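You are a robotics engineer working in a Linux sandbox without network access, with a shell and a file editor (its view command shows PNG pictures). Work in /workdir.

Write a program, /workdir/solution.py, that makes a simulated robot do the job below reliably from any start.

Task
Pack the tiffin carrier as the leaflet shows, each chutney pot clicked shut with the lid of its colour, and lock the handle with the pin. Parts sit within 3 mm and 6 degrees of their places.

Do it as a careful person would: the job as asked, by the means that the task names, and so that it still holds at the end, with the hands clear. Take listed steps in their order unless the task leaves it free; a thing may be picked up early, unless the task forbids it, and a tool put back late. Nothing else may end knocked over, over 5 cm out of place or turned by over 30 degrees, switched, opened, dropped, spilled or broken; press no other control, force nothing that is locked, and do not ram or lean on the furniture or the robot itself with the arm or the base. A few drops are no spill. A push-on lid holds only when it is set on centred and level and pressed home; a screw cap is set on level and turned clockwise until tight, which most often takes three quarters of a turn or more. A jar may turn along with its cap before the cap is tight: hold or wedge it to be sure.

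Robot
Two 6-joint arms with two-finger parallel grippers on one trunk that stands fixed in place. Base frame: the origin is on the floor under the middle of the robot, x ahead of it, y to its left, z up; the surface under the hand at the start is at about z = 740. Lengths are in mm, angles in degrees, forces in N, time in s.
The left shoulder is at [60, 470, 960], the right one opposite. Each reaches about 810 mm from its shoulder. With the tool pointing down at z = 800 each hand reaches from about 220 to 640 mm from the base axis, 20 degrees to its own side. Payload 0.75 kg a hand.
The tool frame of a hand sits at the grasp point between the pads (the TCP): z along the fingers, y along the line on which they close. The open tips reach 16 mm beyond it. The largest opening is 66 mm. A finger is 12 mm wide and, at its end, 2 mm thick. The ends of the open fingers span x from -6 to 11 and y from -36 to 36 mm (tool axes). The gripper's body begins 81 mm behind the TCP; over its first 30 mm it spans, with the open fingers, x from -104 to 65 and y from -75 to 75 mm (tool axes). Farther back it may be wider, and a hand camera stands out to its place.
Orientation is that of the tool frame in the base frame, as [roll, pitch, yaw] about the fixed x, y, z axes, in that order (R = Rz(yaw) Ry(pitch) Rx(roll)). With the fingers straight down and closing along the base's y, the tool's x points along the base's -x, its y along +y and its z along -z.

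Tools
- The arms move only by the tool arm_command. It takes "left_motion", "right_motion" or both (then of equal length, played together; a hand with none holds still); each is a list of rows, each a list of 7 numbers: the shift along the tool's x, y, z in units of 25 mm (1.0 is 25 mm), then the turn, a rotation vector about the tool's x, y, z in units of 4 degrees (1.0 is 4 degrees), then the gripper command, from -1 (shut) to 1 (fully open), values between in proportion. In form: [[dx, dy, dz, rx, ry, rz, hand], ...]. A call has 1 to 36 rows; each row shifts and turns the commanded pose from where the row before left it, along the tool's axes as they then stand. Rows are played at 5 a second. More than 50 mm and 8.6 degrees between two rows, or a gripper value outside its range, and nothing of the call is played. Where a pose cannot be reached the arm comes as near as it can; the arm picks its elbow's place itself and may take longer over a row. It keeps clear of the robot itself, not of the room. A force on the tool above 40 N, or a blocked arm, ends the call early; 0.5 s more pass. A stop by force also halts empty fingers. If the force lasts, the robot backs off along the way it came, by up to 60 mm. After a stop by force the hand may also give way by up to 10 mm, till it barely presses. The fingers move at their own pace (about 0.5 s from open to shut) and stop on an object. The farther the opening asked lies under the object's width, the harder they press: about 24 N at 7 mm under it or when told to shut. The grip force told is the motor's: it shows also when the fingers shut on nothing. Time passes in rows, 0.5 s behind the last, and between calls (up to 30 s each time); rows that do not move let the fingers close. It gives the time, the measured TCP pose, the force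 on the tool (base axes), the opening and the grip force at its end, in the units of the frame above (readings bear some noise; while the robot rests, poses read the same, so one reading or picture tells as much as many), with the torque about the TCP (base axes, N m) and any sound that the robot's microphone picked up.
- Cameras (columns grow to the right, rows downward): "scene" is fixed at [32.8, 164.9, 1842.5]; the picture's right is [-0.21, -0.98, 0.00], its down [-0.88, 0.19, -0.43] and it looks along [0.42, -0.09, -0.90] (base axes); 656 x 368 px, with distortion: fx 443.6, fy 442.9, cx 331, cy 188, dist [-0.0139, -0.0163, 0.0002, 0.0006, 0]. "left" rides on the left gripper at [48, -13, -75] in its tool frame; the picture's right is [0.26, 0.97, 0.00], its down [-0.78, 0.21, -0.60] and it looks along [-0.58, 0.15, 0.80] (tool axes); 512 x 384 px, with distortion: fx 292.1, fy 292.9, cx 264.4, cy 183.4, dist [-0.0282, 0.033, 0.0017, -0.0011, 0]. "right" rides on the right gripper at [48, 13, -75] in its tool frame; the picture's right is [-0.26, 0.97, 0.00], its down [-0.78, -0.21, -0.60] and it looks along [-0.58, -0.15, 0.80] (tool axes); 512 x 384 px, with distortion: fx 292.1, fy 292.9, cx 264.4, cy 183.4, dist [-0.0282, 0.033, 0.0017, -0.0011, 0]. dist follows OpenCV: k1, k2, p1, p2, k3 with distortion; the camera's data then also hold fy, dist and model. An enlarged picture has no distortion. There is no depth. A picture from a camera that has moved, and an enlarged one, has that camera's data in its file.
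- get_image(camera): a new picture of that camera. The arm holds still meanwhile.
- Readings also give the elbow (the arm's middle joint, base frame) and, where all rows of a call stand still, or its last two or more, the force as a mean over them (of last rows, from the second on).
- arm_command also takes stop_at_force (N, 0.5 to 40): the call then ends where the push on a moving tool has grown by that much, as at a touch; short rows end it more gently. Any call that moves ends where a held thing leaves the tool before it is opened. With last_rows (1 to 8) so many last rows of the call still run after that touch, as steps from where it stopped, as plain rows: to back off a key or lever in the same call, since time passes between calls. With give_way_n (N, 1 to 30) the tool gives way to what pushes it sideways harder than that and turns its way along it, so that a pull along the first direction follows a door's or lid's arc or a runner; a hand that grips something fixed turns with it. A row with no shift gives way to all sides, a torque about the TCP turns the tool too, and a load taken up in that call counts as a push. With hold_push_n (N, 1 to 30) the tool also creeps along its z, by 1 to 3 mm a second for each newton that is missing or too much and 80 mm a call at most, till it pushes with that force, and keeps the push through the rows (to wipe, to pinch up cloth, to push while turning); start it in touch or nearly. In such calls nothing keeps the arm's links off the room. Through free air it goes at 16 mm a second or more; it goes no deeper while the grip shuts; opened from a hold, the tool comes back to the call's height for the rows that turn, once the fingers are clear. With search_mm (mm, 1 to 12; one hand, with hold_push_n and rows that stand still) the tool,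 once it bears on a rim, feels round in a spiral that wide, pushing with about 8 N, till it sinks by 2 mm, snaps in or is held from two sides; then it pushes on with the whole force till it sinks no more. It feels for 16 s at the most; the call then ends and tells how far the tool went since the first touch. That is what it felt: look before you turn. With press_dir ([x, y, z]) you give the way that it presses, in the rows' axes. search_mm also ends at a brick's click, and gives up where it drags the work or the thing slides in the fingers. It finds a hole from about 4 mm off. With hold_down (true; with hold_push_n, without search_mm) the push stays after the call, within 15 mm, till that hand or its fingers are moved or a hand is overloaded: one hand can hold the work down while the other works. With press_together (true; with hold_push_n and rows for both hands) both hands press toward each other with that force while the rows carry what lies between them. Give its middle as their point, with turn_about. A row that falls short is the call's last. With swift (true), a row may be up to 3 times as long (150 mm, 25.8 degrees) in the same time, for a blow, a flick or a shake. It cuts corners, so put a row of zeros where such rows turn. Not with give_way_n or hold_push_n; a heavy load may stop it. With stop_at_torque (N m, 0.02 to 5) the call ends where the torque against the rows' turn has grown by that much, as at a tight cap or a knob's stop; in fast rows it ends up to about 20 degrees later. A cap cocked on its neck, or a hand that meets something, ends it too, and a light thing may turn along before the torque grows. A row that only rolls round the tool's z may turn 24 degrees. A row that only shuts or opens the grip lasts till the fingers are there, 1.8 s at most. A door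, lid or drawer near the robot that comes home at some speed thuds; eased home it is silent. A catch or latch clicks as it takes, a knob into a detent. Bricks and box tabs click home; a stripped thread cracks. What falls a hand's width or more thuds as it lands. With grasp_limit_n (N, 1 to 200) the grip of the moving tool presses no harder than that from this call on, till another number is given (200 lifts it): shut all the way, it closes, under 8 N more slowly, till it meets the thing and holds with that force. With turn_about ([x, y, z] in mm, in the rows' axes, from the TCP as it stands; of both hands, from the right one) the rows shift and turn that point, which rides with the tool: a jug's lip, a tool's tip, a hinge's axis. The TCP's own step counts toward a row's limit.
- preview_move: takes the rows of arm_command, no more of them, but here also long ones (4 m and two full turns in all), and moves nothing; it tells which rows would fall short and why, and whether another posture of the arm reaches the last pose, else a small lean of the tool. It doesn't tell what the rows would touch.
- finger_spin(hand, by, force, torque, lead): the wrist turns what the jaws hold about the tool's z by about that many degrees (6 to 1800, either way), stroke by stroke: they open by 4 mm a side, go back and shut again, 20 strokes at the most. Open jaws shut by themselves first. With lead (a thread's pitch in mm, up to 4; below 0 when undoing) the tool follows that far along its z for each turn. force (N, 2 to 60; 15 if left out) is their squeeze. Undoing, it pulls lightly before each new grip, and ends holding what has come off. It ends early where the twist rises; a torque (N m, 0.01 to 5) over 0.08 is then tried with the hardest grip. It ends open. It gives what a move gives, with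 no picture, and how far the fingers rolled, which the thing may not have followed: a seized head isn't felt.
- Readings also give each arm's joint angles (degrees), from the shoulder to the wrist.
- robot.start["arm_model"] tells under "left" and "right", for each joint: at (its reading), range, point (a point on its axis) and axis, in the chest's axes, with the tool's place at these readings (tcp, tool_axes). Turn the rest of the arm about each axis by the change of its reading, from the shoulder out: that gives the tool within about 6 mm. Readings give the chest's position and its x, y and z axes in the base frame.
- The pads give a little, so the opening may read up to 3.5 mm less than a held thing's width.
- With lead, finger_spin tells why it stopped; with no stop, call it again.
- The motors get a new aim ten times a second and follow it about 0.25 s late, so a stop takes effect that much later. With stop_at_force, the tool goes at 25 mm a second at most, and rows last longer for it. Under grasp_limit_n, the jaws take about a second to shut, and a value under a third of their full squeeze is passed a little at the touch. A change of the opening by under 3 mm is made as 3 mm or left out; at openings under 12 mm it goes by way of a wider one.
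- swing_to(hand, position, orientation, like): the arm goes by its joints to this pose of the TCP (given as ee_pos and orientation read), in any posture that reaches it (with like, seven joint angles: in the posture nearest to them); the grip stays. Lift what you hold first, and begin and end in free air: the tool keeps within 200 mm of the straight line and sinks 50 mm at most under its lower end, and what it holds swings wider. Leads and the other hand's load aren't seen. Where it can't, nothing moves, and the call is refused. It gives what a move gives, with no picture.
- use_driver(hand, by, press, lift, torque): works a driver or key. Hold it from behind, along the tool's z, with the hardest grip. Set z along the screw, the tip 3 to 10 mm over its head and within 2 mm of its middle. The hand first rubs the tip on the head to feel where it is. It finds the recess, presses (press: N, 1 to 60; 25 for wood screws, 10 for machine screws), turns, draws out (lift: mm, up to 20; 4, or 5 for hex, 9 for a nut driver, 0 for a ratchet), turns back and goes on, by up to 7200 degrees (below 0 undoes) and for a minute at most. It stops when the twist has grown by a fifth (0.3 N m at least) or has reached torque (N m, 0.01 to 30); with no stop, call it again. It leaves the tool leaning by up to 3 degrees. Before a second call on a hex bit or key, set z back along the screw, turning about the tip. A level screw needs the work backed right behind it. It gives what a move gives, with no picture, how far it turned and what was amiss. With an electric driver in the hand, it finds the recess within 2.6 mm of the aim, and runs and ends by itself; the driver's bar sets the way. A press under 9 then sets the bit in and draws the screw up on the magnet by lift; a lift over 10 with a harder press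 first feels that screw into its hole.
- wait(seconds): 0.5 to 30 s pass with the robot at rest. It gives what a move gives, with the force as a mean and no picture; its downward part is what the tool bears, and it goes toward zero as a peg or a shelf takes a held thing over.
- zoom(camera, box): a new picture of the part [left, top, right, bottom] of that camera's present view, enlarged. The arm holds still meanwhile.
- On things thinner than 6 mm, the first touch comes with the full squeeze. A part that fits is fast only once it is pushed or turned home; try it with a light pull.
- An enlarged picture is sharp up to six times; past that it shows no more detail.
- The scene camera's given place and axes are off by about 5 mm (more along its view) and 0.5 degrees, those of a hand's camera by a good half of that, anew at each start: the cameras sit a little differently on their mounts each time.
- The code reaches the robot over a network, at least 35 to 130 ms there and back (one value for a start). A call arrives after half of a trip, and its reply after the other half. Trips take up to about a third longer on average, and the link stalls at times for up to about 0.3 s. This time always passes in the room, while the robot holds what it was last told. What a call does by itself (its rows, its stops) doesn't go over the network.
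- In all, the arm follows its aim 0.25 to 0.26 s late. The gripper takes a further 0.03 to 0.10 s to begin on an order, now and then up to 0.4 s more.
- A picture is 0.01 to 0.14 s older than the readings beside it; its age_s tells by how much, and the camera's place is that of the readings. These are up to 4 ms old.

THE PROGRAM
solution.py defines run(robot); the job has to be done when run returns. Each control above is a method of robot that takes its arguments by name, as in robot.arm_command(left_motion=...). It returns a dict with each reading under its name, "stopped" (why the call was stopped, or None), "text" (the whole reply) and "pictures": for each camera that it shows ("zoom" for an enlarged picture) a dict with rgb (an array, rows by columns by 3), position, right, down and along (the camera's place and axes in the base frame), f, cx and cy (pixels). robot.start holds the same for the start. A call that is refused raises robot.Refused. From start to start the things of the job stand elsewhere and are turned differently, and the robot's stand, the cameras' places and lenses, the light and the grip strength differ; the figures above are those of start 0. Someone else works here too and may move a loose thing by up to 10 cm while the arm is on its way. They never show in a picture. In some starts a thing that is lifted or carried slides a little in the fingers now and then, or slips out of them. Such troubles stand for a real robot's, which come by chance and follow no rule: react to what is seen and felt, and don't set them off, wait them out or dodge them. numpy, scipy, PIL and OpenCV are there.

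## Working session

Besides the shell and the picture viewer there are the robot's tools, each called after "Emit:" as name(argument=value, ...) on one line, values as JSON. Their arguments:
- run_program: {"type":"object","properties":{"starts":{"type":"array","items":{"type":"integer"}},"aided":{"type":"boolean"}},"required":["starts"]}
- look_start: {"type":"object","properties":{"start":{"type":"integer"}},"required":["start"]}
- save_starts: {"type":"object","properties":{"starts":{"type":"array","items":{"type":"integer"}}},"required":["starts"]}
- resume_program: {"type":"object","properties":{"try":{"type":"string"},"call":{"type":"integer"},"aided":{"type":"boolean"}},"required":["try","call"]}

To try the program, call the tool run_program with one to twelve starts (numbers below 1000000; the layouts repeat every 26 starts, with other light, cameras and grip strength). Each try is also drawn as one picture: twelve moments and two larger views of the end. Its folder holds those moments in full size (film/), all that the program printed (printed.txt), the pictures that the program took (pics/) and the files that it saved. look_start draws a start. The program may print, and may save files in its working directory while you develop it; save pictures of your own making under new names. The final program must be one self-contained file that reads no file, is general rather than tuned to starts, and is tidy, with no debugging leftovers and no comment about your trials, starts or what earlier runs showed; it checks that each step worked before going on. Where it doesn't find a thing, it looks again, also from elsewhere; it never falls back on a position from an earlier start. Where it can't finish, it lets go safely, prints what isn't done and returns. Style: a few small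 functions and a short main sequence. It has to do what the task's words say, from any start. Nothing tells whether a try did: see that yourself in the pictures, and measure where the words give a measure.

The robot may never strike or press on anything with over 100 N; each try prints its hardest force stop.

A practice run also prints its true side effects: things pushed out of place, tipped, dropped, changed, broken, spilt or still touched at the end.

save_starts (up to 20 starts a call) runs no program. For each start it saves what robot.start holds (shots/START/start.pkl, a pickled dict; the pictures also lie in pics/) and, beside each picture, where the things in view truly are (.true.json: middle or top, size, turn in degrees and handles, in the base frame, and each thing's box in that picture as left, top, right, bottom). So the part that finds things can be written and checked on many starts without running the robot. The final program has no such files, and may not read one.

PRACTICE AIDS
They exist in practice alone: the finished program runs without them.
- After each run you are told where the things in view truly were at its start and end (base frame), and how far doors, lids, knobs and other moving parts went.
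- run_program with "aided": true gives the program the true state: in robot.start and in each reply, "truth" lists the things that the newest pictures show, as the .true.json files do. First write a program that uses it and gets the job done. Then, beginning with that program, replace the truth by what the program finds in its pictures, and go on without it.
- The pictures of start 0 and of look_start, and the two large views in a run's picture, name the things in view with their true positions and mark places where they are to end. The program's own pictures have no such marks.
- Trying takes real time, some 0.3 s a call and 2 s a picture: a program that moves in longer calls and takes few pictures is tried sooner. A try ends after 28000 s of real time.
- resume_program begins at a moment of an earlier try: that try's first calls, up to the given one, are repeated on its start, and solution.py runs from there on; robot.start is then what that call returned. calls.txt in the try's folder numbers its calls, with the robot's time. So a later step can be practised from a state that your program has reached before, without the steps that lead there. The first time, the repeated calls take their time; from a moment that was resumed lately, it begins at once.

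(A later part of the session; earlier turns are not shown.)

```bash
cd /workdir && cat src/a_geo.py src/b_arm.py src/c_view.py
```

```text
"""Packs the tiffin carrier as its leaflet shows and locks the handle with the pin.

Both arms first calibrate themselves on their own pictures. Every part is then found by fitting
its outline, taken with a grip planned for clearance, measured in the hand, set down and checked.
Lengths are in mm; a pose is a 4 x 4 matrix in the base frame.
"""
import copy
import functools
import itertools
import re

import cv2
import numpy as np
from scipy import ndimage
from scipy.optimize import linear_sum_assignment
from scipy.spatial import ConvexHull, cKDTree
from scipy.spatial.transform import Rotation

X, Y, Z = np.eye(3)
TABLE = 740.0


class Trouble(Exception):
    """A step went wrong in a way that another attempt may mend."""


# ---------------------------------------------------------------- geometry

def unit(v):
    v = np.asarray(v, float)
    return v / (np.linalg.norm(v, axis=-1, keepdims=True) + 1e-12)


def shift(p):
    T = np.eye(4)
    T[:3, 3] = p
    return T


def turn(degrees):
    """The pose that turns by a rotation vector."""
    T = np.eye(4)
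    T[:3, :3] = cv2.Rodrigues(np.radians(np.asarray(degrees, float)))[0]
    return T


def frame(p, z, x):
    """The pose at p with this z axis and its x axis as near to x as can be."""
    z = unit(z)
    y = unit(np.cross(z, x))
    T = shift(p)
    T[:3, :3] = np.column_stack([np.cross(y, z), y, z])
    return T


def inv(T):
    return np.linalg.inv(T)


def carry(T, points):
    return np.asarray(points, float) @ T[:3, :3].T + T[:3, 3]


def twist(T):
    """The rotation vector of a pose, in degrees."""
    return np.degrees(cv2.Rodrigues(np.ascontiguousarray(T[:3, :3]))[0].ravel())


def yaw_of(T):
    return np.degrees(np.arctan2(T[1, 0], T[0, 0]))


def upright(p, yaw=0.0):
    return shift(p) @ turn(Z * yaw)


def spun(T, degrees):
    """The pose turned about its own origin, by a rotation vector in the base's axes."""
    return shift(T[:3, 3]) @ turn(degrees) @ shift(-T[:3, 3]) @ T


def blend(A, B, k):
    T = A @ turn(k * twist(inv(A) @ B))
    T[:3, 3] = A[:3, 3] + k * (B[:3, 3] - A[:3, 3])
    return T


def between(A, B, mm, degrees):
    """Poses on the straight way from A to B, B included, in steps no longer than given."""
    n = int(max(np.linalg.norm(B[:3, 3] - A[:3, 3]) / mm, np.linalg.norm(twist(inv(A) @ B)) / degrees)) + 1
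    return [blend(A, B, k / n) for k in range(1, n + 1)]


def solve(residuals, x, sigma, scales, trust=0.25):
    """Robust Gauss-Newton steps from x, one for each scale, with a prior of this sigma about zero."""
    free = np.flatnonzero(sigma)
    x = np.array(x, float)
    for scale in scales:
        r = residuals(x)
        J = np.array([residuals(x + 1e-3 * step) - r for step in np.diag(sigma)[free]]).T * 1e3
        w = trust / (scale * (1 + (r / scale) ** 2)) ** 2
        H = J.T @ (J * w[:, None]) + np.eye(len(free))
        x[free] -= sigma[free] * np.linalg.solve(H, J.T @ (w * r) + x[free] / sigma[free])
    return x


# ---------------------------------------------------------------- arms

UPPER_ARM, FOREARM, HAND = np.array([59.55, 0.0, 300.0]), 300.0, 199.7
JOINT_LOW = np.array([-120.0, -80.0, 24.0, -125.0, 11.0, -168.0])
JOINT_HIGH = np.array([120.0, 68.5, 168.0, 125.0, 121.0, 168.0])
SPARE = np.array([1, 0.2, 1, 1, 1, 1])
DITHER = np.array([0.5, 1.2, -0.7, 0.7, 0.7, 0.7])
FADING = np.vstack([np.linspace([1.4] * 6, [0.4, 0.4, 0.1, 0.4, 0.4, 1], 14), np.linspace(1.0, 0.5, 5)[:, None] * np.eye(6)[5]])
FRICTION = np.array([0.1, 0.85, 0.35, 0.2, 0.3, 0.2])
STIFFNESS = np.array([1.2, 4.3, 3.5, 0.45, 1.0, 0.1])
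FLEX = 0.2
WIDEST = 66.0
PICTURE, FOCAL = np.array([512, 384]), 292.0


def forward(q):
    """The tool's pose relative to the shoulder at these joint angles."""
    return (turn(Z * q[0]) @ turn(Y * q[1]) @ shift(UPPER_ARM) @ turn(Y * q[2]) @ shift(Z * FOREARM)
            @ turn(Z * q[3]) @ turn(Y * q[4]) @ turn(Z * q[5]) @ shift(Z * HAND))


def inverse(T):
    """The elbow-up joint angles for a tool pose relative to the shoulder; NaN where out of reach."""
    w = T[:3, 3] - HAND * T[:3, 2]
    upper, crank = np.linalg.norm(UPPER_ARM), np.arctan2(UPPER_ARM[0], UPPER_ARM[2])
    cos = (w @ w - upper ** 2 - FOREARM ** 2) / (2 * upper * FOREARM)
    if abs(cos) > 1:
        return np.full(6, np.nan)
    bend = np.arccos(cos)
    lift = np.arctan2(np.hypot(w[0], w[1]), w[2]) - np.arctan2(FOREARM * np.sin(bend), upper + FOREARM * cos)
    q = np.degrees([np.arctan2(w[1], w[0]), lift - crank, bend + crank])
    M = (turn(Z * q[0]) @ turn(Y * (q[1] + q[2]))).T @ T
    wrist = [np.arctan2(M[1, 2], M[0, 2]), np.arccos(np.clip(M[2, 2], -1, 1)), np.arctan2(M[2, 1], -M[2, 0])]
    return np.r_[q, np.degrees(wrist)]


def sag(q):
    """By how much gravity bends each soft joint beyond its command; FLEX times that more goes unread."""
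    upper, fore = np.sin(np.radians([q[1] + 11, q[1] + q[2]]))
    return np.array([0.0, 0.7 * upper + 0.7 * fore, 0.45 * fore, 0.0, 0.0, 0.0])


class Arm:
    """One arm with its calibration: joint offsets, camera mount, shoulder pose and focal length."""

    SIGMA = np.array([1, .7, .7, 2.5, 2.5, 2.5, .4, .4, .4, 3, 3, 4, .5, .5, 4, 4, 3, .003])

    def __init__(self, robot, name):
        self.robot, self.name = robot, name
        self.side = 1.0 if name == "left" else -1.0
        self.shoulder = np.array([60.0, 470.0 * self.side, 960.0])
        self.mount = frame([48, -13 * self.side, -75], [-0.58, 0.155 * self.side, 0.80], [0.259 * self.side, 0.966, 0])
        self.calibration, self.snapped = np.zeros(len(self.SIGMA)), False
        self.read(robot.start)
        self.wish, self.command, self.bias = self.q.copy(), self.q - sag(self.q), np.zeros(6)
        self.jaws, self.way, self.load, self.plan, self.hold = WIDEST, [], None, None, None

    def read(self, reply):
        T = shift(reply[self.name + "_ee_pos"] - self.shoulder)
        T[:3, :3] = Rotation.from_euler("xyz", reply[self.name + "_orientation"], degrees=True).as_matrix()
        self.q, self.opening, self.reply = inverse(T), reply[self.name + "_opening"], reply
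        self.snapped |= bool(re.search("heard.*(snap|click)", reply["text"]))

    def base(self):
        return shift(self.shoulder + self.calibration[14:17]) @ turn([*self.calibration[12:14], 0])

    def tool(self, q=None):
        """Where the tool truly is at these joint readings, by default the present ones."""
        q = self.q if q is None else q
        return self.base() @ forward(q + self.calibration[:6] + FLEX * sag(q))

    def lens(self):
        """The camera's pose in the tool's frame."""
        return shift(self.calibration[9:12]) @ self.mount @ turn(self.calibration[6:9])

    def joints(self, T, spare=0.0):
        """The joint readings at which the tool is truly at T, or None if it cannot get there."""
        q = inverse(inv(self.base()) @ T) - self.calibration[:6]
        q -= FLEX * sag(q)
        return q if np.all((q > JOINT_LOW + spare * SPARE) & (q < JOINT_HIGH - spare * SPARE)) else None

    def toward(self, T):
        """The joint readings for T, or, where that is just out of reach, for T leaning a little outward."""
        axis = unit(np.cross(T[:3, 2], T[:3, 3] - self.shoulder))
        for degrees in np.arange(0, 5, 0.25):
            if (q := self.joints(spun(T, degrees * axis), -1.0)) is not None:
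                return q
        raise Trouble(f"the {self.name} arm cannot reach")

    def pressing(self, q, newtons):
        """The joint readings to aim at, so that a tool that is held up at q presses straight down."""
        levers = np.array([(forward(q + step) - forward(q))[2, 3] for step in np.eye(6)]) / np.radians(1000)
        return q - newtons * levers / STIFFNESS

    def mirrored(self, q):
        return np.array(q, float) * [self.side, 1, 1, self.side, 1, self.side]

    def send(self, commands, **options):
        """Plays these joint commands as rows; a call that ends early raises Trouble."""
        for start in range(0, len(commands), 36):
            part = list(np.minimum(commands[start:start + 36], JOINT_HIGH + 6 * SPARE))
            poses = [forward(q) for q in [self.command] + part]
            steps = [inv(A) @ B for A, B in zip(poses, poses[1:])]
            rows = [[*map(float, S[:3, 3] / 25), *map(float, twist(S) / 4), 2 * self.jaws / WIDEST - 1] for S in steps]
            try:
                self.read(self.robot.arm_command(**{self.name + "_motion": rows}, **options))
                self.command, why = part[-1], self.reply["stopped"]
            except self.robot.Refused as refusal:
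                why = refusal
            if why is not None:
                self.command, self.wish = self.q - sag(self.q), self.q.copy()
                self.resync()
                raise Trouble(f"the {self.name} arm stopped: {why}")

    def resync(self):
        """Sets the robot's commanded pose anew, so that it and the one kept here agree."""
        T = forward(self.command)
        like = np.insert(self.mirrored(self.command) * [-1, 1, 1, -1, 1, -1], 2, 0.0)
        try:
            self.read(self.robot.swing_to(
                hand=self.name, position=(T[:3, 3] + self.shoulder).tolist(), like=like.tolist(),
                orientation=Rotation.from_matrix(T[:3, :3]).as_euler("xyz", degrees=True).tolist()))
        except self.robot.Refused:
            pass

    def follow(self, path, dither=0.0):
        """Passes through these joint readings, a row each. Dither frees the joints from their friction."""
        shakes = DITHER * dither * (-1.0) ** np.arange(len(path))[:, None]
        pushes = FRICTION * np.clip(np.diff([self.wish, *path], axis=0) / 0.1, -1, 1) * (0.4 if np.any(dither) else 1.0)
        extras = [*(pushes + shakes), 0 if np.any(dither) else pushes[-1], 0]
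        self.wish = path[-1]
        self.send([q - sag(q) + self.bias + extra for q, extra in zip([*path, path[-1], path[-1]], extras)])

    def travel(self, *stops, mm=32.0):
        """Moves by the joints through these readings, gently at both ends."""
        fine = np.vstack([np.linspace(a, b, int(abs(a - b).max() / 3) + 2) for a, b in zip([self.wish, *stops], stops)])
        steps = [inv(forward(a)) @ forward(b) for a, b in zip(fine, fine[1:])]
        run = np.r_[0, np.cumsum([max(np.linalg.norm(S[:3, 3]) / mm, np.linalg.norm(twist(S)) / 6.5) for S in steps])]
        n = int(run[-1]) + 3
        at = np.cumsum(np.minimum(np.minimum(np.arange(1, n + 1), np.arange(n, 0, -1)), 2.5))
        self.follow(list(np.column_stack([np.interp(at / at[-1] * run[-1], run, angles) for angles in fine.T])))

    def line(self, *stops, mm=10.0, dither=1.0):
        """Moves the tool straight through these poses; with dither it ends by letting that die away."""
        path = [self.toward(P) for A, B in zip([self.tool(self.wish), *stops], stops) for P in between(A, B, mm, 3.0)]
        if abs(np.diff([self.wish] + path, axis=0)).max() > 30:
            raise Trouble(f"the {self.name} arm cannot go straight there")
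        fading = FADING if dither else FADING[:0]
        self.follow(path + [path[-1]] * len(fading), dither * np.vstack([np.ones((len(path), 6)), fading]))

    def miss(self, point=0 * Z):
        """From where this point of the tool is to where it should be."""
        return carry(self.tool(self.wish), point) - carry(self.tool(), point)

    def settle(self, T, within=0.7, height=2.5, point=0 * Z):
        """Brings the tool to T in free air, its point this near across and in height, and learns the joints' bias."""
        least = np.inf
        for attempt in range(8):
            self.line(T)
            least = min(least, np.linalg.norm(self.miss()))
            if np.linalg.norm(self.miss(point) / [within, within, height]) < 1 + 0.1 * attempt:
                return
            if least > 7 and attempt >= 2:
                self.bias = np.zeros(6)
                raise Trouble(f"something is in the {self.name} hand's way")
            self.bias = np.clip(self.bias + np.clip(self.wish - self.q, -0.6, 0.6) / (2 + attempt / 2), -1, 1)

    def press(self, newtons):
        """Pushes straight down on what the tool touches, and eases off again."""
        shares = (0.1, 0.2, 0.4, 0.6, 0.8, 0.9, 1, 1, 1, 0.6, 0.3, 0)
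        self.send([self.pressing(self.q, k * newtons) - sag(self.q) + self.bias for k in shares])
        self.wish = self.q.copy()

    def holding(self):
        return self.load is not None and self.opening > 0.5 * self.plan.grip.width

    def set_jaws(self, opening, force=200.0):
        self.jaws = float(np.clip(opening, 0, WIDEST))
        self.send([self.command] * 2, grasp_limit_n=force)

    def look(self, point=None, radius=0.0):
        """The camera's view; given a point, an enlarged view of what lies within this radius of it."""
        centre = half = PICTURE / 2
        if point is not None:
            *across, depth = carry(inv(self.tool() @ self.lens()), point)
            half = half * np.clip(FOCAL * radius / depth / half[1], 0.25, 1)
            centre = np.clip(centre + FOCAL * np.array(across) / depth, half, PICTURE - half)
        reply = self.robot.zoom(camera=self.name, box=[int(round(edge)) for edge in (*(centre - half), *(centre + half))])
        return View(self, reply["pictures"]["zoom"])

# ---------------------------------------------------------------- pictures

def finger_corners(opening):
    """The corners of each finger's hull, in the tool's frame."""
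    rings = [(16.5, -4.5, 8.5, 0, 2), (-29, -22, 23, 4, 22), (-47, -28, 28, 7, 27), (-57, -22, 22, 8, 27)]
    return [np.array([[x, side * (opening / 2 + y), z] for z, x0, x1, y0, y1 in rings for x in (x0, x1) for y in (y0, y1)])
            for side in (1, -1)]


class View:
    """A picture of a hand camera, with the arm's readings at that moment."""

    def __init__(self, arm, picture):
        self.arm, self.q, self.rgb = arm, arm.q.copy(), picture["rgb"]
        self.f, self.centre = picture["f"], np.array([picture["cx"], picture["cy"]])
        self.smooth = cv2.GaussianBlur(self.rgb.astype(np.float32), (0, 0), 0.7)
        self.clear = np.ones(self.rgb.shape[:2], np.float32)
        self.place()
        for corners in finger_corners(arm.opening):
            self.cover(carry(arm.tool(), corners), 1.5)

    def place(self):
        """Works out where the camera was, by the arm's present calibration."""
        self.pose = self.arm.tool(self.q) @ self.arm.lens()
        self.eye, self.focal = self.pose[:3, 3], self.f * (1 + self.arm.calibration[17])

    def project(self, points):
        P = (points - self.eye) @ self.pose[:3, :3]
        return self.centre + self.focal * P[..., :2] / np.maximum(P[..., 2:], 3.0)

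    def pixel(self, point):
        """The size of a pixel at this point."""
        return max((point - self.eye) @ self.pose[:3, 2], 3.0) / self.focal

    def shadow(self, points, margin):
        """1 in the part of the picture that a convex body takes up, 0 elsewhere."""
        pad = margin * np.vstack([np.eye(3), -np.eye(3)])
        hull = cv2.convexHull(self.project((points[:, None] + pad).reshape(-1, 3)).astype(np.int32))
        return cv2.fillConvexPoly(np.zeros_like(self.clear), hull, 1.0)

    def cover(self, points, margin):
        self.clear = self.clear * (1 - self.shadow(points, margin))

    def through(self, points):
        """The view through an opening with these corners."""
        view = copy.copy(self)
        view.clear = self.clear * self.shadow(points, 0.0)
        return view

    def sample(self, uv):
        """Colours at these pixels, and whether each is in the picture and not hidden."""
        flat = uv.reshape(-1, uv.shape[-2], 2).astype(np.float32)
        colours, clear = (cv2.remap(image, flat, None, cv2.INTER_LINEAR) for image in (self.smooth, self.clear))
        return colours.reshape(uv.shape[:-1] + (3,)), clear.reshape(uv.shape[:-1]) > 0.99


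def match_features(views):
    """Pairs of like features in two views: both views' numbers and both normalised image points."""
    sift = cv2.SIFT_create(900, contrastThreshold=0.015, enable_precise_upscale=True)
    found, pairs = [], []
    for view in views:
        mask = cv2.erode(view.clear, np.ones((15, 15))).astype(np.uint8)
        keys, marks = sift.detectAndCompute(cv2.cvtColor(view.rgb, cv2.COLOR_RGB2GRAY), mask)
        if len(keys) > 5:
            rays = (np.array([key.pt for key in keys]) - view.centre) / view.f
            found.append((views.index(view), rays, np.sqrt(marks / marks.sum(1, keepdims=True))))
    for (i, rays_i, marks_i), (j, rays_j, marks_j) in itertools.combinations(found, 2):
        cost = 1 - marks_i @ marks_j.T
        best, two = cost.argmin(1), np.partition(cost, 1, axis=1)
        good = (two[:, 0] < 0.55 * two[:, 1]) & (cost.argmin(0)[best] == np.arange(len(best)))
        if good.sum() >= 5:
            pairs.append(np.column_stack([np.tile([i, j], (good.sum(), 1)), rays_i[good], rays_j[best[good]]]))
    return np.vstack(pairs)


def feature_rays(views, pairs):
    """For both ends of each pair: the camera's rotation, its place and the ray to the feature."""
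    poses, zooms = np.array([view.pose for view in views]), np.array([view.focal / view.f for view in views])
    for end in (0, 1):
        k = pairs[:, end].astype(int)
        rays = np.column_stack([pairs[:, 2 + 2 * end:4 + 2 * end] / zooms[k, None], np.ones(len(k))])
        yield poses[k, :3, :3], poses[k, :3, 3], np.einsum("nij,nj->ni", poses[k, :3, :3], rays)


def epipolar_misses(views, pairs):
    """By how many pixels the two rays of each pair miss each other."""
    (Ra, pa, a), (Rb, pb, b) = feature_rays(views, pairs)
    na, nb = np.cross(pb - pa, a), np.cross(pb - pa, b)
    slopes = np.hstack([np.einsum("nji,nj->ni", Rb, na)[:, :2], np.einsum("nji,nj->ni", Ra, nb)[:, :2]])
    return views[0].f * np.sum(na * b, 1) / np.linalg.norm(slopes, axis=1)


def calibrate(arms, views, misses, scales, more=()):
    """Fits both arms' calibrations, and more unknowns of these sigmas, so that misses(unknowns) vanish."""
    def residuals(x):
        for arm, c in zip(arms, x[:36].reshape(2, 18)):
            arm.calibration = c.copy()
        for view in views:
            view.place()
        return misses(x[36:])

    start = np.concatenate([arm.calibration for arm in arms] + [np.zeros(len(more))])
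    x = solve(residuals, start, np.r_[Arm.SIGMA, Arm.SIGMA, more], scales)
    residuals(x)
    return x[36:]
```

```bash
cd /workdir && cat src/d_shapes.py src/e_fit.py src/f_world.py
```

```text
# ---------------------------------------------------------------- the parts' shapes

def disc(radius, z, n=72, x=0.0):
    a = np.arange(n) * 2 * np.pi / n
    return np.column_stack([x + radius * np.cos(a), radius * np.sin(a), np.full(n, float(z))])


def can(radius, z0, z1, n=48):
    return np.vstack([disc(radius, z0, n), disc(radius, z1, n)])


def rod(radius, x0, x1, z=0.0, n=32):
    return can(radius, x0, x1, n)[:, [2, 0, 1]] + Z * z


def box(xs, ys, zs):
    return np.array(list(itertools.product(xs, ys, zs)), float)


def ball(radius, n=400):
    z, a = np.linspace(-1, 1, n), np.arange(n) * np.pi * (3 - 5 ** 0.5)
    return radius * np.column_stack([np.sqrt(1 - z * z) * np.cos(a), np.sqrt(1 - z * z) * np.sin(a), z])


def span(low, high, step=4.0):
    return np.linspace(low, high, int((high - low) / step) + 2)


def beads(radius, *points):
    """Spheres as rows of x, y, z and radius; bodies to keep clear of are made of them."""
    points = np.vstack(points)
    return np.column_stack([points, np.full(len(points), float(radius))])


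def carry_beads(T, body):
    return np.column_stack([carry(T, body[:, :3]), body[:, 3]])


def likeness(colours, cue):
    """From 0 to 1: how much these colours look like a part with this cue, and not like the table."""
    logs = np.log(colours + 4)
    a, b = logs[..., 0] - logs[..., 1], logs[..., 1] - logs[..., 2]
    ramp = lambda v, low, high: np.clip((v - low) / (high - low), 0, 1)
    if cue == "green":
        return ramp(-a, 0.05, 0.3) * ramp(b, -0.02, 0.1)
    if cue == "red":
        return ramp(1.3 * a - b, 0.15, 0.55)
    if cue == "food":
        return ramp(b - 1.3 * a, 0.08, 0.3) * ramp(a, -0.15, -0.05)
    if cue == "warm":
        return ramp(a + b, 0.35, 0.85)
    if cue == "black":
        return ramp(-logs[..., 0], -5.0, -4.3) * ramp(-a - b, -0.6, -0.3)
    if cue == "vivid":
        return ramp(abs(1.3 * a - b), 0.18, 0.32)
    if cue == "paper":
        return ramp(logs[..., 1], 4.6, 4.9) * ramp(-a - b, -0.6, -0.3)
    return ramp(-a - b, -0.6, -0.15)


PLAIN = {"steel": "any", "food": "warm"}


class Shape:
    """A rigid part as convex pieces, each with the colour cue of its outline ("any": just an edge).

    The first piece's cue and its middle height serve to find the part. body is what a hand must keep clear
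    of, rest the height of its origin above the table, period the turn after which it looks the same (0: it
    is round), freedom the sigma of its pose as it lies about, and slack how far its outline may stray.
    """

    def __init__(self, name, pieces, body=(), rest=0.0, period=0, freedom=(8, 8, 5, 0, 0, 0), slack=0.15, rough=None):
        self.name, self.pieces, self.rest, self.period, self.rough = name, pieces, rest, period, rough or self
        self.body, self.freedom, self.slack = np.vstack([np.zeros((0, 4)), *body]), np.array(freedom, float), slack
        self.corners = np.vstack([points for points, _ in pieces])
        self.middle = (self.corners.min(0) + self.corners.max(0)) / 2
        self.hull = np.vstack([self.corners, self.corners[self.corners[:, 2] < 100] * [1, 1, 0]])
        self.size = float(np.linalg.norm(self.corners - self.middle, axis=1).max())
        self.small = self.size < 45

    def squashed(self, M):
        return Shape(self.name, [(carry(M, points), cue) for points, cue in self.pieces], slack=self.slack)

    def plain(self):
        """The shape as it is seen against steel: food shows by any warm hue, and steel by its edges alone."""
        pieces = [(points, PLAIN.get(cue, cue)) for points, cue in self.pieces]
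        plain = Shape(self.name, pieces, (), self.rest, self.period, self.freedom, self.slack)
        return plain if self.pieces[0][1] in PLAIN else self


RIM, RIM_HEIGHT, TIN_FLOOR, SEAT, PITCH = 61.5, 48.4, 4.0, 6.0, 42.0
LANE, WELL, QUARTER, CAP_HEIGHT, HANDLE_HEIGHT = 31.5, 38.1, 25.0, 20.0, 151.4
POST, POST_TOP, HOLE_HEIGHT = 67.5, 174.3, 159.5
TURNING = (8, 8, 3, 0, 0, 6)

TIN = Shape("tin", [(disc(RIM, RIM_HEIGHT, 96), "steel")]
            + [(box([62 * sx, 75 * sx], [8.5 * sy, 11 * sy], [44]), "steel") for sx in (1, -1) for sy in (1, -1)],
            [beads(1, *(disc(RIM - 1, z, 96) for z in span(12, 47, 8))), beads(3, box([-72, -66, 66, 72], [-9, 9], [37]))],
            period=180, freedom=TURNING)
RIM_TOP = [(disc(60.85, RIM_HEIGHT, 128), 1.7)] + [
    (box(span(64 * sx, 73 * sx, 2 * sx), [9.75 * sy], [41.1]), 2.4) for sx in (1, -1) for sy in (1, -1)]
INSIDES = [
    Shape("ribbed tin", [(box(span(-46, 46, 3), [y], [17.3]), 2.4) for y in (-15.5, 15.5)],
          [beads(1, box(span(-48, 48), [-15.5, 15.5], [16.3]))]),
    Shape("three-well tin", [(disc(18.1, 12.6, 36, x), 1.8) for x in (-WELL, 0, WELL)],
          [beads(1, *(disc(18, 11.6, 24, x) for x in (-WELL, 0, WELL)))]),
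    Shape("quartered tin", [(box(span(-55, 55, 3), [0], [26.5]), 2.4), (box([0], span(-55, 55, 3), [26.5]), 2.4)],
          [beads(1, box(span(-58, 58), [0], [18, 25.5]), box([0], span(-58, 58), [18, 25.5]))])]
TINS = [Shape(inside.name, RIM_TOP + inside.pieces, [TIN.body, inside.body], period=180, freedom=TURNING, rough=TIN)
        for inside in INSIDES]

BASE = Shape("base", [(disc(72, 6, 96), "steel")])
POSTS = Shape("uprights", [(np.vstack([box([s * (POST - 1.25), s * (POST + 1.25)], [-7, 7], [130, 166.3]),
                                       box([s * (POST - 1), s * (POST + 1)], [-2.4, 2.4], [POST_TOP])]), "any") for s in (1, -1)])
HOLES = Shape("holes", POSTS.pieces + [(rod(4.3, s * POST - 1.25, s * POST - 1.2, HOLE_HEIGHT), "any") for s in (1, -1)])
CARRIER = Shape("carrier", BASE.pieces + POSTS.pieces,
                [beads(5, disc(67, 6, 64)), beads(1.3, box([-POST, POST], [-5.7, 0, 5.7], span(10, POST_TOP - 1)))],
                period=180, freedom=TURNING)
LID = Shape("tiffin lid", [(disc(62, 9, 96), "steel"), (can(17.6, 9.8, 19), "black")],
            [beads(3, *(disc(r, 6, 64) for r in (25, 42, 59)), disc(14.5, 16, 16))], freedom=(8, 8, 3, 0, 0, 0))
HANDLE = Shape("handle", [(box([-78, 78], [-14, 14], [2.5]), "steel"),
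                          (np.vstack([rod(9, -33.5, 33.5, 44), rod(7.5, -35, 35, 44)]), "black")],
               [beads(2, box(span(-76, 76), [-12, 0, 12], [1])), beads(3, box([-46, 46], [-8, 8], span(4, 44))),
                beads(9, box(span(-36, 36), [0], [44]))], rest=20.6, period=180, freedom=TURNING)
PIN = Shape("pin", [(rod(3, -78, 77), "steel"), (np.vstack([rod(9, -100.5, -81.5), rod(7.5, -102, -80)]), "black")],
            [beads(3, box(span(-78, 77), [0], [0])), beads(9, box(span(-95, -87), [0], [0]))],
            rest=24.2, period=360, freedom=TURNING)
TIP = Shape("tip", [(np.vstack([rod(3, 62, 77), rod(1.6, 79, 80)]), "steel")], slack=0.05)
STAND = beads(2, box(span(-90, 90, 6), span(-22, 22, 6), [6]), box([-66, -60, -54, 54, 60, 66], span(-22, 22), [20]))

ROLL = Shape("cheela roll", [(rod(12.8, -34.5, 34.5), "food")],
             [beads(13, box(span(-22, 22), [0], [0])), beads(4, rod(9, -31, 31, n=10))],
             rest=12.6, period=180, freedom=(8, 8, 5, 0, 6, 8), slack=0.4)
LADDOO = Shape("laddoo", [(ball(17.0), "food")], [beads(17, np.zeros(3))], rest=16.3, slack=0.4)
POTS = {colour: Shape(colour + " pot", [(can(radius, 0.5, 26.7), colour)], [beads(3, can(13, 3, 24, 20), can(13, 10, 17, 20))])
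        for colour, radius in (("green", 15.6), ("red", 16.0))}
CAPS = {colour: Shape(colour + " lid", [(can(18.4, 0, 9.5), colour)], [beads(5, disc(13.4, 5, 16), disc(4, 5, 4))])
        for colour in ("green", "red")}

# ---------------------------------------------------------------- finding and fitting

def outline(view, points, T):
    """Points along a convex piece's outline in a view, with their pixels and outward normals."""
    uv = view.project(carry(T, points))
    k = cv2.convexHull(uv.astype(np.float32), returnPoints=False)[:, 0]
    k = np.r_[k, k[0]]
    sides = np.diff(uv[k], axis=0)
    run = np.r_[0, np.cumsum(np.linalg.norm(sides, axis=1))]
    n = int(np.clip(run[-1] / 4, 12, 100))
    at = (np.arange(n) + 0.5) * run[-1] / n
    P = np.column_stack([np.interp(at, run, points[k, axis]) for axis in range(3)])
    along = unit(sides[np.minimum(np.searchsorted(run, at, "right"), len(sides)) - 1])
    return P, view.project(carry(T, P)), np.column_stack([along[:, 1], -along[:, 0]])


def edge_profiles(view, points, cue, T, s, wide):
    """Across a convex piece's outline, at these offsets: how strong an edge is, and how like the piece's own."""
    P, uv, normal = outline(view, points, T)
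    at = lambda d: view.sample(uv[:, None] + normal[:, None] * (s + d)[:, None])
    (within, clear_within), (beyond, clear_beyond) = at(-wide), at(wide)
    if cue == "any":
        likely = np.linalg.norm(np.log(within + 20) - np.log(beyond + 20), axis=2) / 0.3
    else:
        likely = (likeness(within, cue) - likeness(beyond, cue)) / 0.7
    return P, uv, normal, np.linalg.norm(at(0.5)[0] - at(-0.5)[0], axis=2), likely * clear_within * clear_beyond


def ridge_profiles(view, points, width, T, s):
    """The same across a bright level strip of this width, such as the top of a steel rim."""
    ahead = unit(np.gradient(points, axis=0))
    uv, on, beside = (view.project(carry(T, points + d)) for d in (0, ahead, np.cross(Z, ahead) * width / 2))
    normal = unit(on - uv)[:, ::-1] * [1, -1]
    half = np.maximum(abs(np.sum((beside - uv) * normal, 1, keepdims=True)), 1.0)
    samples = [view.sample(uv[:, None] + normal[:, None] * (s + side * (half + d))[..., None]) for d in (-0.8, 0.8) for side in (1, -1)]
    white = np.log([np.minimum(colours[..., 1], colours[..., 2]) + 20 for colours, _ in samples])
    strength = np.sqrt(np.maximum(white[:2] - white[2:], 0).prod(0))
    return points, uv, normal, strength, strength / 0.1 * samples[2][1] * samples[3][1]


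def edge_marks(view, shape, T, reach, plain=True):
    """For each outline point in sight: the point, the edge's pixel, the normal, the edge's offset in mm
    and whether there is a likely edge within reach at all. Pieces without a colour cue count if plain."""
    mm = view.pixel(carry(T, shape.middle))
    far = max(reach / mm, 1.5)
    step = max(0.5, far / 24)
    s = np.arange(-round(far / step), round(far / step) + 1) * step
    marks = [np.zeros((0, 9))]
    for points, cue in [piece for piece in shape.pieces if plain or piece[1] != "any"]:
        if isinstance(cue, str):
            P, uv, normal, strength, likely = edge_profiles(view, points, cue, T, s, 1.5 if cue == "any" else max(2, 0.5 / mm))
        else:
            P, uv, normal, strength, likely = ridge_profiles(view, points, cue, T, s)
        likely = np.clip(likely, 0, 1)
        k = np.argmax((np.sqrt(strength) * likely * np.exp(-(s / far) ** 2))[:, 1:-1], 1) + 1
        rows = np.arange(len(k))
        low, peak, high = (strength[rows, k + d] for d in (-1, 0, 1))
        offset = s[k] + step * np.clip((low - high) / np.minimum(2 * (low - 2 * peak + high), -1e-3), -1, 1)
        found = likely[rows, k] > 0.3
        marks.append(np.column_stack([P, uv + normal * offset[:, None], normal, offset * mm, found])[view.sample(uv)[1]])
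    return np.vstack(marks)


def mark_misses(view, T, marks):
    """By how many pixels the outline at pose T misses these edge marks."""
    return np.sum((view.project(carry(T, marks[:, :3])) - marks[:, 3:5]) * marks[:, 5:7], axis=1)


def nudge(T, x, about):
    return about @ shift(x[:3]) @ turn(x[3:]) @ inv(about) @ T


def views_of(views, shape, T, most=8):
    """Those views that show this place best."""
    point = carry(T, shape.middle)
    seen = [view for view in views if view.sample(view.project(point[None]))[1][0]]
    return sorted(seen, key=lambda view: view.pixel(point) / unit(view.eye - point)[2] ** 2)[:most]


def support(views, shape, T):
    """The share of the outline in sight that has an edge right on it; 0 if too little is in sight."""
    hits = []
    for view in views:
        near = 2 * shape.slack + max(0.25, 0.7 * view.pixel(carry(T, shape.middle)))
        marks = edge_marks(view, shape, T, min(2.0, 2 * near), shape.pieces[0][1] == "any")
        hits += list(marks[:, 8] * (abs(marks[:, 7]) < near))
    return np.mean(hits) if len(hits) >= 15 else 0.0


def fit(views, shape, T, sigma=None, about=None, reach=8.0):
    """The pose near T at which the shape's outline lies on the pictures' edges, and its support.

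    sigma tells how free the pose is along and about the axes of the frame about (by default the part's own).
    """
    sigma = shape.freedom if sigma is None else np.array(sigma, float)
    about = T if about is None else about
    x = np.zeros(6)
    for reach in np.geomspace(reach, 1.0, 6) if views else ():
        now = nudge(T, x, about)
        seen = [(view, view.pixel(carry(now, shape.middle)), edge_marks(view, shape, now, reach, reach <= 2.2)) for view in views]
        seen = [(view, mm, marks[marks[:, 8] > 0]) for view, mm, marks in seen]

        def misses(x):
            moved = nudge(T, x, about)
            return np.concatenate([mark_misses(view, moved, marks) * mm / np.hypot(shape.slack, 0.4 * mm)
                                   for view, mm, marks in seen])

        x = solve(misses, x, sigma, [1.5 * reach] * 2, trust=0.3 * reach)
    return nudge(T, x, about), support(views, shape, nudge(T, x, about))


def plan_view(views, cue, xs, ys, z, steep=8, doubt=1e-3):
    """The mean likeness of each point of a level grid over the views, the steep ones counting most."""
    grid = np.dstack([*np.meshgrid(xs, ys, indexing="ij"), np.full((len(xs), len(ys)), z)]).astype(np.float32)
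    total, weight = np.zeros((2,) + grid.shape[:2], np.float32)
    for view in views:
        colours, clear = view.sample(view.project(grid))
        w = clear * unit(view.eye - grid)[..., 2] ** steep
        total += w * likeness(colours, cue)
        weight += w
    return total / np.maximum(weight, doubt)


def stencil(shape, yaw, step):
    """A filter that answers to the shape's outline from above: plus just inside it, minus just outside."""
    cue, half = shape.pieces[0][1], int((np.linalg.norm(shape.corners[:, :2], axis=1).max() + 8) / step)
    cover = np.zeros((16 * half + 8,) * 2, np.uint8)
    for points, _ in shape.pieces:
        if abs(points[:, 2].mean() - shape.pieces[0][0][:, 2].mean()) < 5:
            flat = carry(turn(Z * yaw), points)[:, 1::-1] * 8 / step + 8 * half + 4
            cv2.fillConvexPoly(cover, cv2.convexHull(flat.astype(np.int32)), 255)
    cover = cv2.resize(cover.astype(np.float32), (2 * half + 1,) * 2, interpolation=cv2.INTER_AREA)
    kernel = cv2.GaussianBlur(cover, (0, 0), 1.0 / step) - cv2.GaussianBlur(cover, (0, 0), 4.0 / step)
    return 2 * kernel / abs(kernel).sum()


def find(views, shape, low, high, count, z=None):
    """Up to count fitted poses of the shape between these corners of the table, each with its support."""
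    step, z, fine, shape = 2.0, TABLE + shape.rest if z is None else z, shape, shape.rough
    xs, ys = (np.arange(a - shape.size, b + shape.size, step) for a, b in zip(low, high))
    image = plan_view(views, shape.pieces[0][1], xs, ys, z + shape.pieces[0][0][:, 2].mean())
    best, yaws = np.zeros((2,) + image.shape, np.float32)
    for yaw in np.arange(0, max(shape.period, 1), 150 / shape.size):
        answer = cv2.filter2D(image, -1, stencil(shape, yaw, step), borderType=cv2.BORDER_REPLICATE)
        yaws[answer > best], best = yaw, np.maximum(best, answer)
    found = []
    for _ in range(count):
        i, j = np.unravel_index(best.argmax(), best.shape)
        T = upright([xs[i], ys[j], z], yaws[i, j])
        for model in dict.fromkeys([shape, fine]):
            T, share = fit(views_of(views, shape, T), model, T, reach=6.0)
        found.append((T, share))
        cv2.circle(best, (int(j), int(i)), int(0.8 * shape.size / step), 0.0, -1)
    return sorted(found, key=lambda pair: -pair[1])


# ---------------------------------------------------------------- the table and what is on it

SURVEY = [(-50, 25, 50, -10, 110, -100), (-10, 15, 95, -60, 90, -60), (-65, 10, 80, 10, 90, -50), (-65, 5, 90, 15, 85, -15),
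          (-65, 10, 90, 50, 80, 50), (-65, 5, 105, 65, 45, 100), (-65, -5, 100, 35, 45, 115), (-55, 35, 55, 40, 95, 140),
          (-55, 35, 45, 50, 90, 135), (15, 25, 65, 15, 105, 130), (25, 0, 100, -5, 65, 100), (45, -20, 115, -15, 105, 65),
          (45, -10, 125, -55, 85, -20), (25, -10, 120, -60, 65, -30), (40, -5, 115, -60, 75, -80), (25, 25, 70, -55, 70, -110)]
PARK = (20, -35, 120, 0, 90, 0)
AREA = (220, -480), (800, 720)
LEAFLET_SLOPE = 1.75
PLATFORM = beads(10, box(span(130, 208, 13), span(-640, 640, 13), [826]))
KIT = [CARRIER, *TINS, LID, HANDLE, PIN, *[LADDOO] * 4, *[ROLL] * 3, *[POTS["green"]] * 2, POTS["red"], *[CAPS["green"]] * 2, CAPS["red"]]


class Thing:
    """A part of the kit. Its pose is None while it is not found."""

    def __init__(self, shape):
        self.shape, self.name, self.pose, self.home = shape, shape.name, None, None
        self.packed, self.troubles, self.corrections = shape is CARRIER, 0, 0

    def body(self):
        return carry_beads(self.pose, self.shape.body)


class World:
    """Both arms, the parts of the kit, and everything else as spheres to keep clear of."""

    def __init__(self, robot):
        self.arms = self.packer, self.helper = Arm(robot, "left"), Arm(robot, "right")
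        self.things = [Thing(shape) for shape in KIT]
        self.carrier, self.clutter, self.ground = self.things[0], PLATFORM, np.zeros((0, 3))
        self.swerves = itertools.cycle([0, 0, 5, 5, -5, -5])

    def of(self, shape):
        return [thing for thing in self.things if thing.shape is shape]

    def obstacles(self, *but):
        return np.vstack([self.clutter] + [thing.body() for thing in self.things if thing not in but and thing.pose is not None])

    def taken(self):
        return [carry(thing.pose, thing.shape.middle) for thing in self.things if thing.pose is not None]

    def stack(self):
        """The carrier and all that lies in it."""
        held = [arm.load for arm in self.arms]
        return [thing for thing in self.things if thing.pose is not None and thing not in held and inside(self, thing.pose)]

    def top(self):
        """The uppermost of the carrier, the tins in it and their lid."""
        return [thing for thing in self.stack() if thing in self.things[:5]][-1]

    def move_stack(self, thing, pose):
        """Moves the carrier and all that lies in it, so that this one of them is at this pose."""
        change = pose @ inv(thing.pose)
        for other in self.stack():
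            other.pose = change @ other.pose


def inside(world, pose, radius=70):
    return np.linalg.norm((pose - world.carrier.pose)[:2, 3]) < radius


def convincing(shape, share):
    return share > (0.55 if shape.pieces[0][1] in ("green", "red", "food", "warm") else 0.4)


def candidates(views, shape, count, taken, area=AREA, z=None):
    """Up to count convincing poses of the shape that are not where another thing is."""
    poses = []
    for T, share in find(views, shape, *area, 2 * count + 4, z):
        middle, knobs = carry(T, shape.middle), [piece for piece in shape.pieces if piece[1] == "black"]
        if knobs and support(views_of(views, shape, T), Shape("knob", knobs, slack=0.4), T) < 0.25:
            continue
        if convincing(shape, share) and all(np.linalg.norm((middle - other)[:2]) > 22 for other in taken):
            poses.append(T)
            taken = taken + [middle]
    return poses[:count]


def turn_to_posts(views, T):
    """The pose of a carrier whose base is at T, turned so that its uprights match the pictures."""
    views = views_of(views, POSTS, T, 6)
    T = max((upright(T[:3, 3], yaw) for yaw in np.arange(0, 180, 1.0)), key=lambda T: support(views, POSTS, T))
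    return fit(views, CARRIER, T, reach=2.0)[0]


def identify(world, views):
    """Gives every thing without a pose one from these views, if it can be found."""
    if world.carrier.pose is None:
        for T in candidates(views, BASE, 1, world.taken()):
            world.carrier.pose = turn_to_posts(views, T)
    tins = [(thing, inside) for thing, inside in zip(world.things[1:], INSIDES) if thing.pose is None]
    poses = candidates(views, TIN, len(tins), world.taken()) if tins else []
    fits = [[fit(views_of(views, TIN, T), thing.shape, T, reach=4.0)[0] for T in poses] for thing, _ in tins]
    match = [support(views_of(views, TIN, T), inside, T) for (_, inside), row in zip(tins, fits) for T in row]
    for i, j in zip(*linear_sum_assignment(-np.reshape(match, (len(tins), len(poses))))):
        tins[i][0].pose = fits[i][j]
    for shape in dict.fromkeys(KIT[4:]):
        missing = [thing for thing in world.of(shape) if thing.pose is None]
        for thing, T in zip(missing, candidates(views, shape, len(missing), world.taken()) if missing else []):
            thing.pose = T


def refine(world, views, pairs):
    """Fits the calibration and all poses together to the features and the outlines, with the table level."""
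    things = [thing for thing in world.things if thing.pose is not None]
    flat = [thing.shape in (CARRIER, LID, *TINS) for thing in things]
    sigma = np.array([thing.shape.freedom for thing in things])
    sigma[flat, 2] = 0.4
    for _ in range(2):
        seen = [[(view, marks[marks[:, 8] > 0]) for view in views_of(views, thing.shape, thing.pose, 12)
                 for marks in [edge_marks(view, thing.shape, thing.pose, 2.0)]] for thing in things]
        for thing in itertools.compress(things, flat):
            thing.pose[2, 3] = TABLE
        poses = lambda x: [nudge(thing.pose, d, thing.pose) for thing, d in zip(things, x.reshape(-1, 6))]

        def misses(x):
            return np.concatenate([epipolar_misses(views, pairs)] + [
                mark_misses(view, T, marks) * 0.25 / (thing.shape.slack + 0.2)
                for thing, T, sights in zip(things, poses(x), seen) for view, marks in sights])

        for thing, T in zip(things, poses(calibrate(world.arms, views, misses, [2.0, 0.7, 0.5], sigma.ravel()))):
            thing.pose = T


def map_clutter(world, views):
    """Maps the bare table, and the heights of what is not of the kit: leaflets, the board, tall coloured things."""
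    xs, ys = (np.arange(a - 80, b + 80, 6.0) for a, b in zip(*AREA))
    for view, thing in itertools.product(views, world.things):
        if thing.pose is not None:
            view.cover(carry(thing.pose, thing.shape.hull), 3.0)
    covered = plan_view(views, "steel", xs, ys, TABLE + 4) > 0.7
    paper = ndimage.binary_closing(covered & (plan_view(views, "paper", xs, ys, TABLE, 3) > 0.25), np.ones((5, 3)))
    paper = ndimage.binary_opening(paper & (xs > world.carrier.pose[0, 3])[:, None], np.ones((15, 5)))
    depth = np.cumsum(np.cumsum(paper, 0) > 0, 0) * 6.0
    heights = np.maximum(covered * 8.0, np.where(depth < 190, np.minimum(depth * LEAFLET_SLOPE, 280), 0))
    for z in range(50, 120, 10):
        tall = ndimage.binary_opening(plan_view(views, "vivid", xs, ys, TABLE + z, 1, 2.0) > 0.6, np.ones((3, 3)))
        heights[tall & (heights < z)] = z
    zs = np.arange(4, 280, 8.0)
    full = heights[..., None] > zs
    skin = full & ~ndimage.binary_erosion(full, border_value=1)
    skin[..., 0] &= ~ndimage.binary_erosion(full[..., 0], iterations=2, border_value=1)
    stands = [carry_beads(upright([*thing.pose[:2, 3], TABLE], yaw_of(thing.pose)), STAND)
              for thing in world.of(HANDLE) + world.of(PIN) if thing.pose is not None]
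    world.clutter = np.vstack([beads(4, box(xs, ys, TABLE + zs)[skin.ravel()]), *stands, PLATFORM])
    world.clutter[world.clutter[:, 2] > TABLE + 25, 3] = 9
    table = ndimage.binary_erosion(np.mean(plan_view(views, "warm", xs, ys, TABLE) > 0.5, axis=1) > 0.15, iterations=2)
    bare = (heights == 0) & table[:, None] & (ys > AREA[0][1]) & (ys < AREA[1][1])
    world.ground = box(xs, ys, [TABLE])[ndimage.binary_erosion(bare, iterations=4).ravel()]
```

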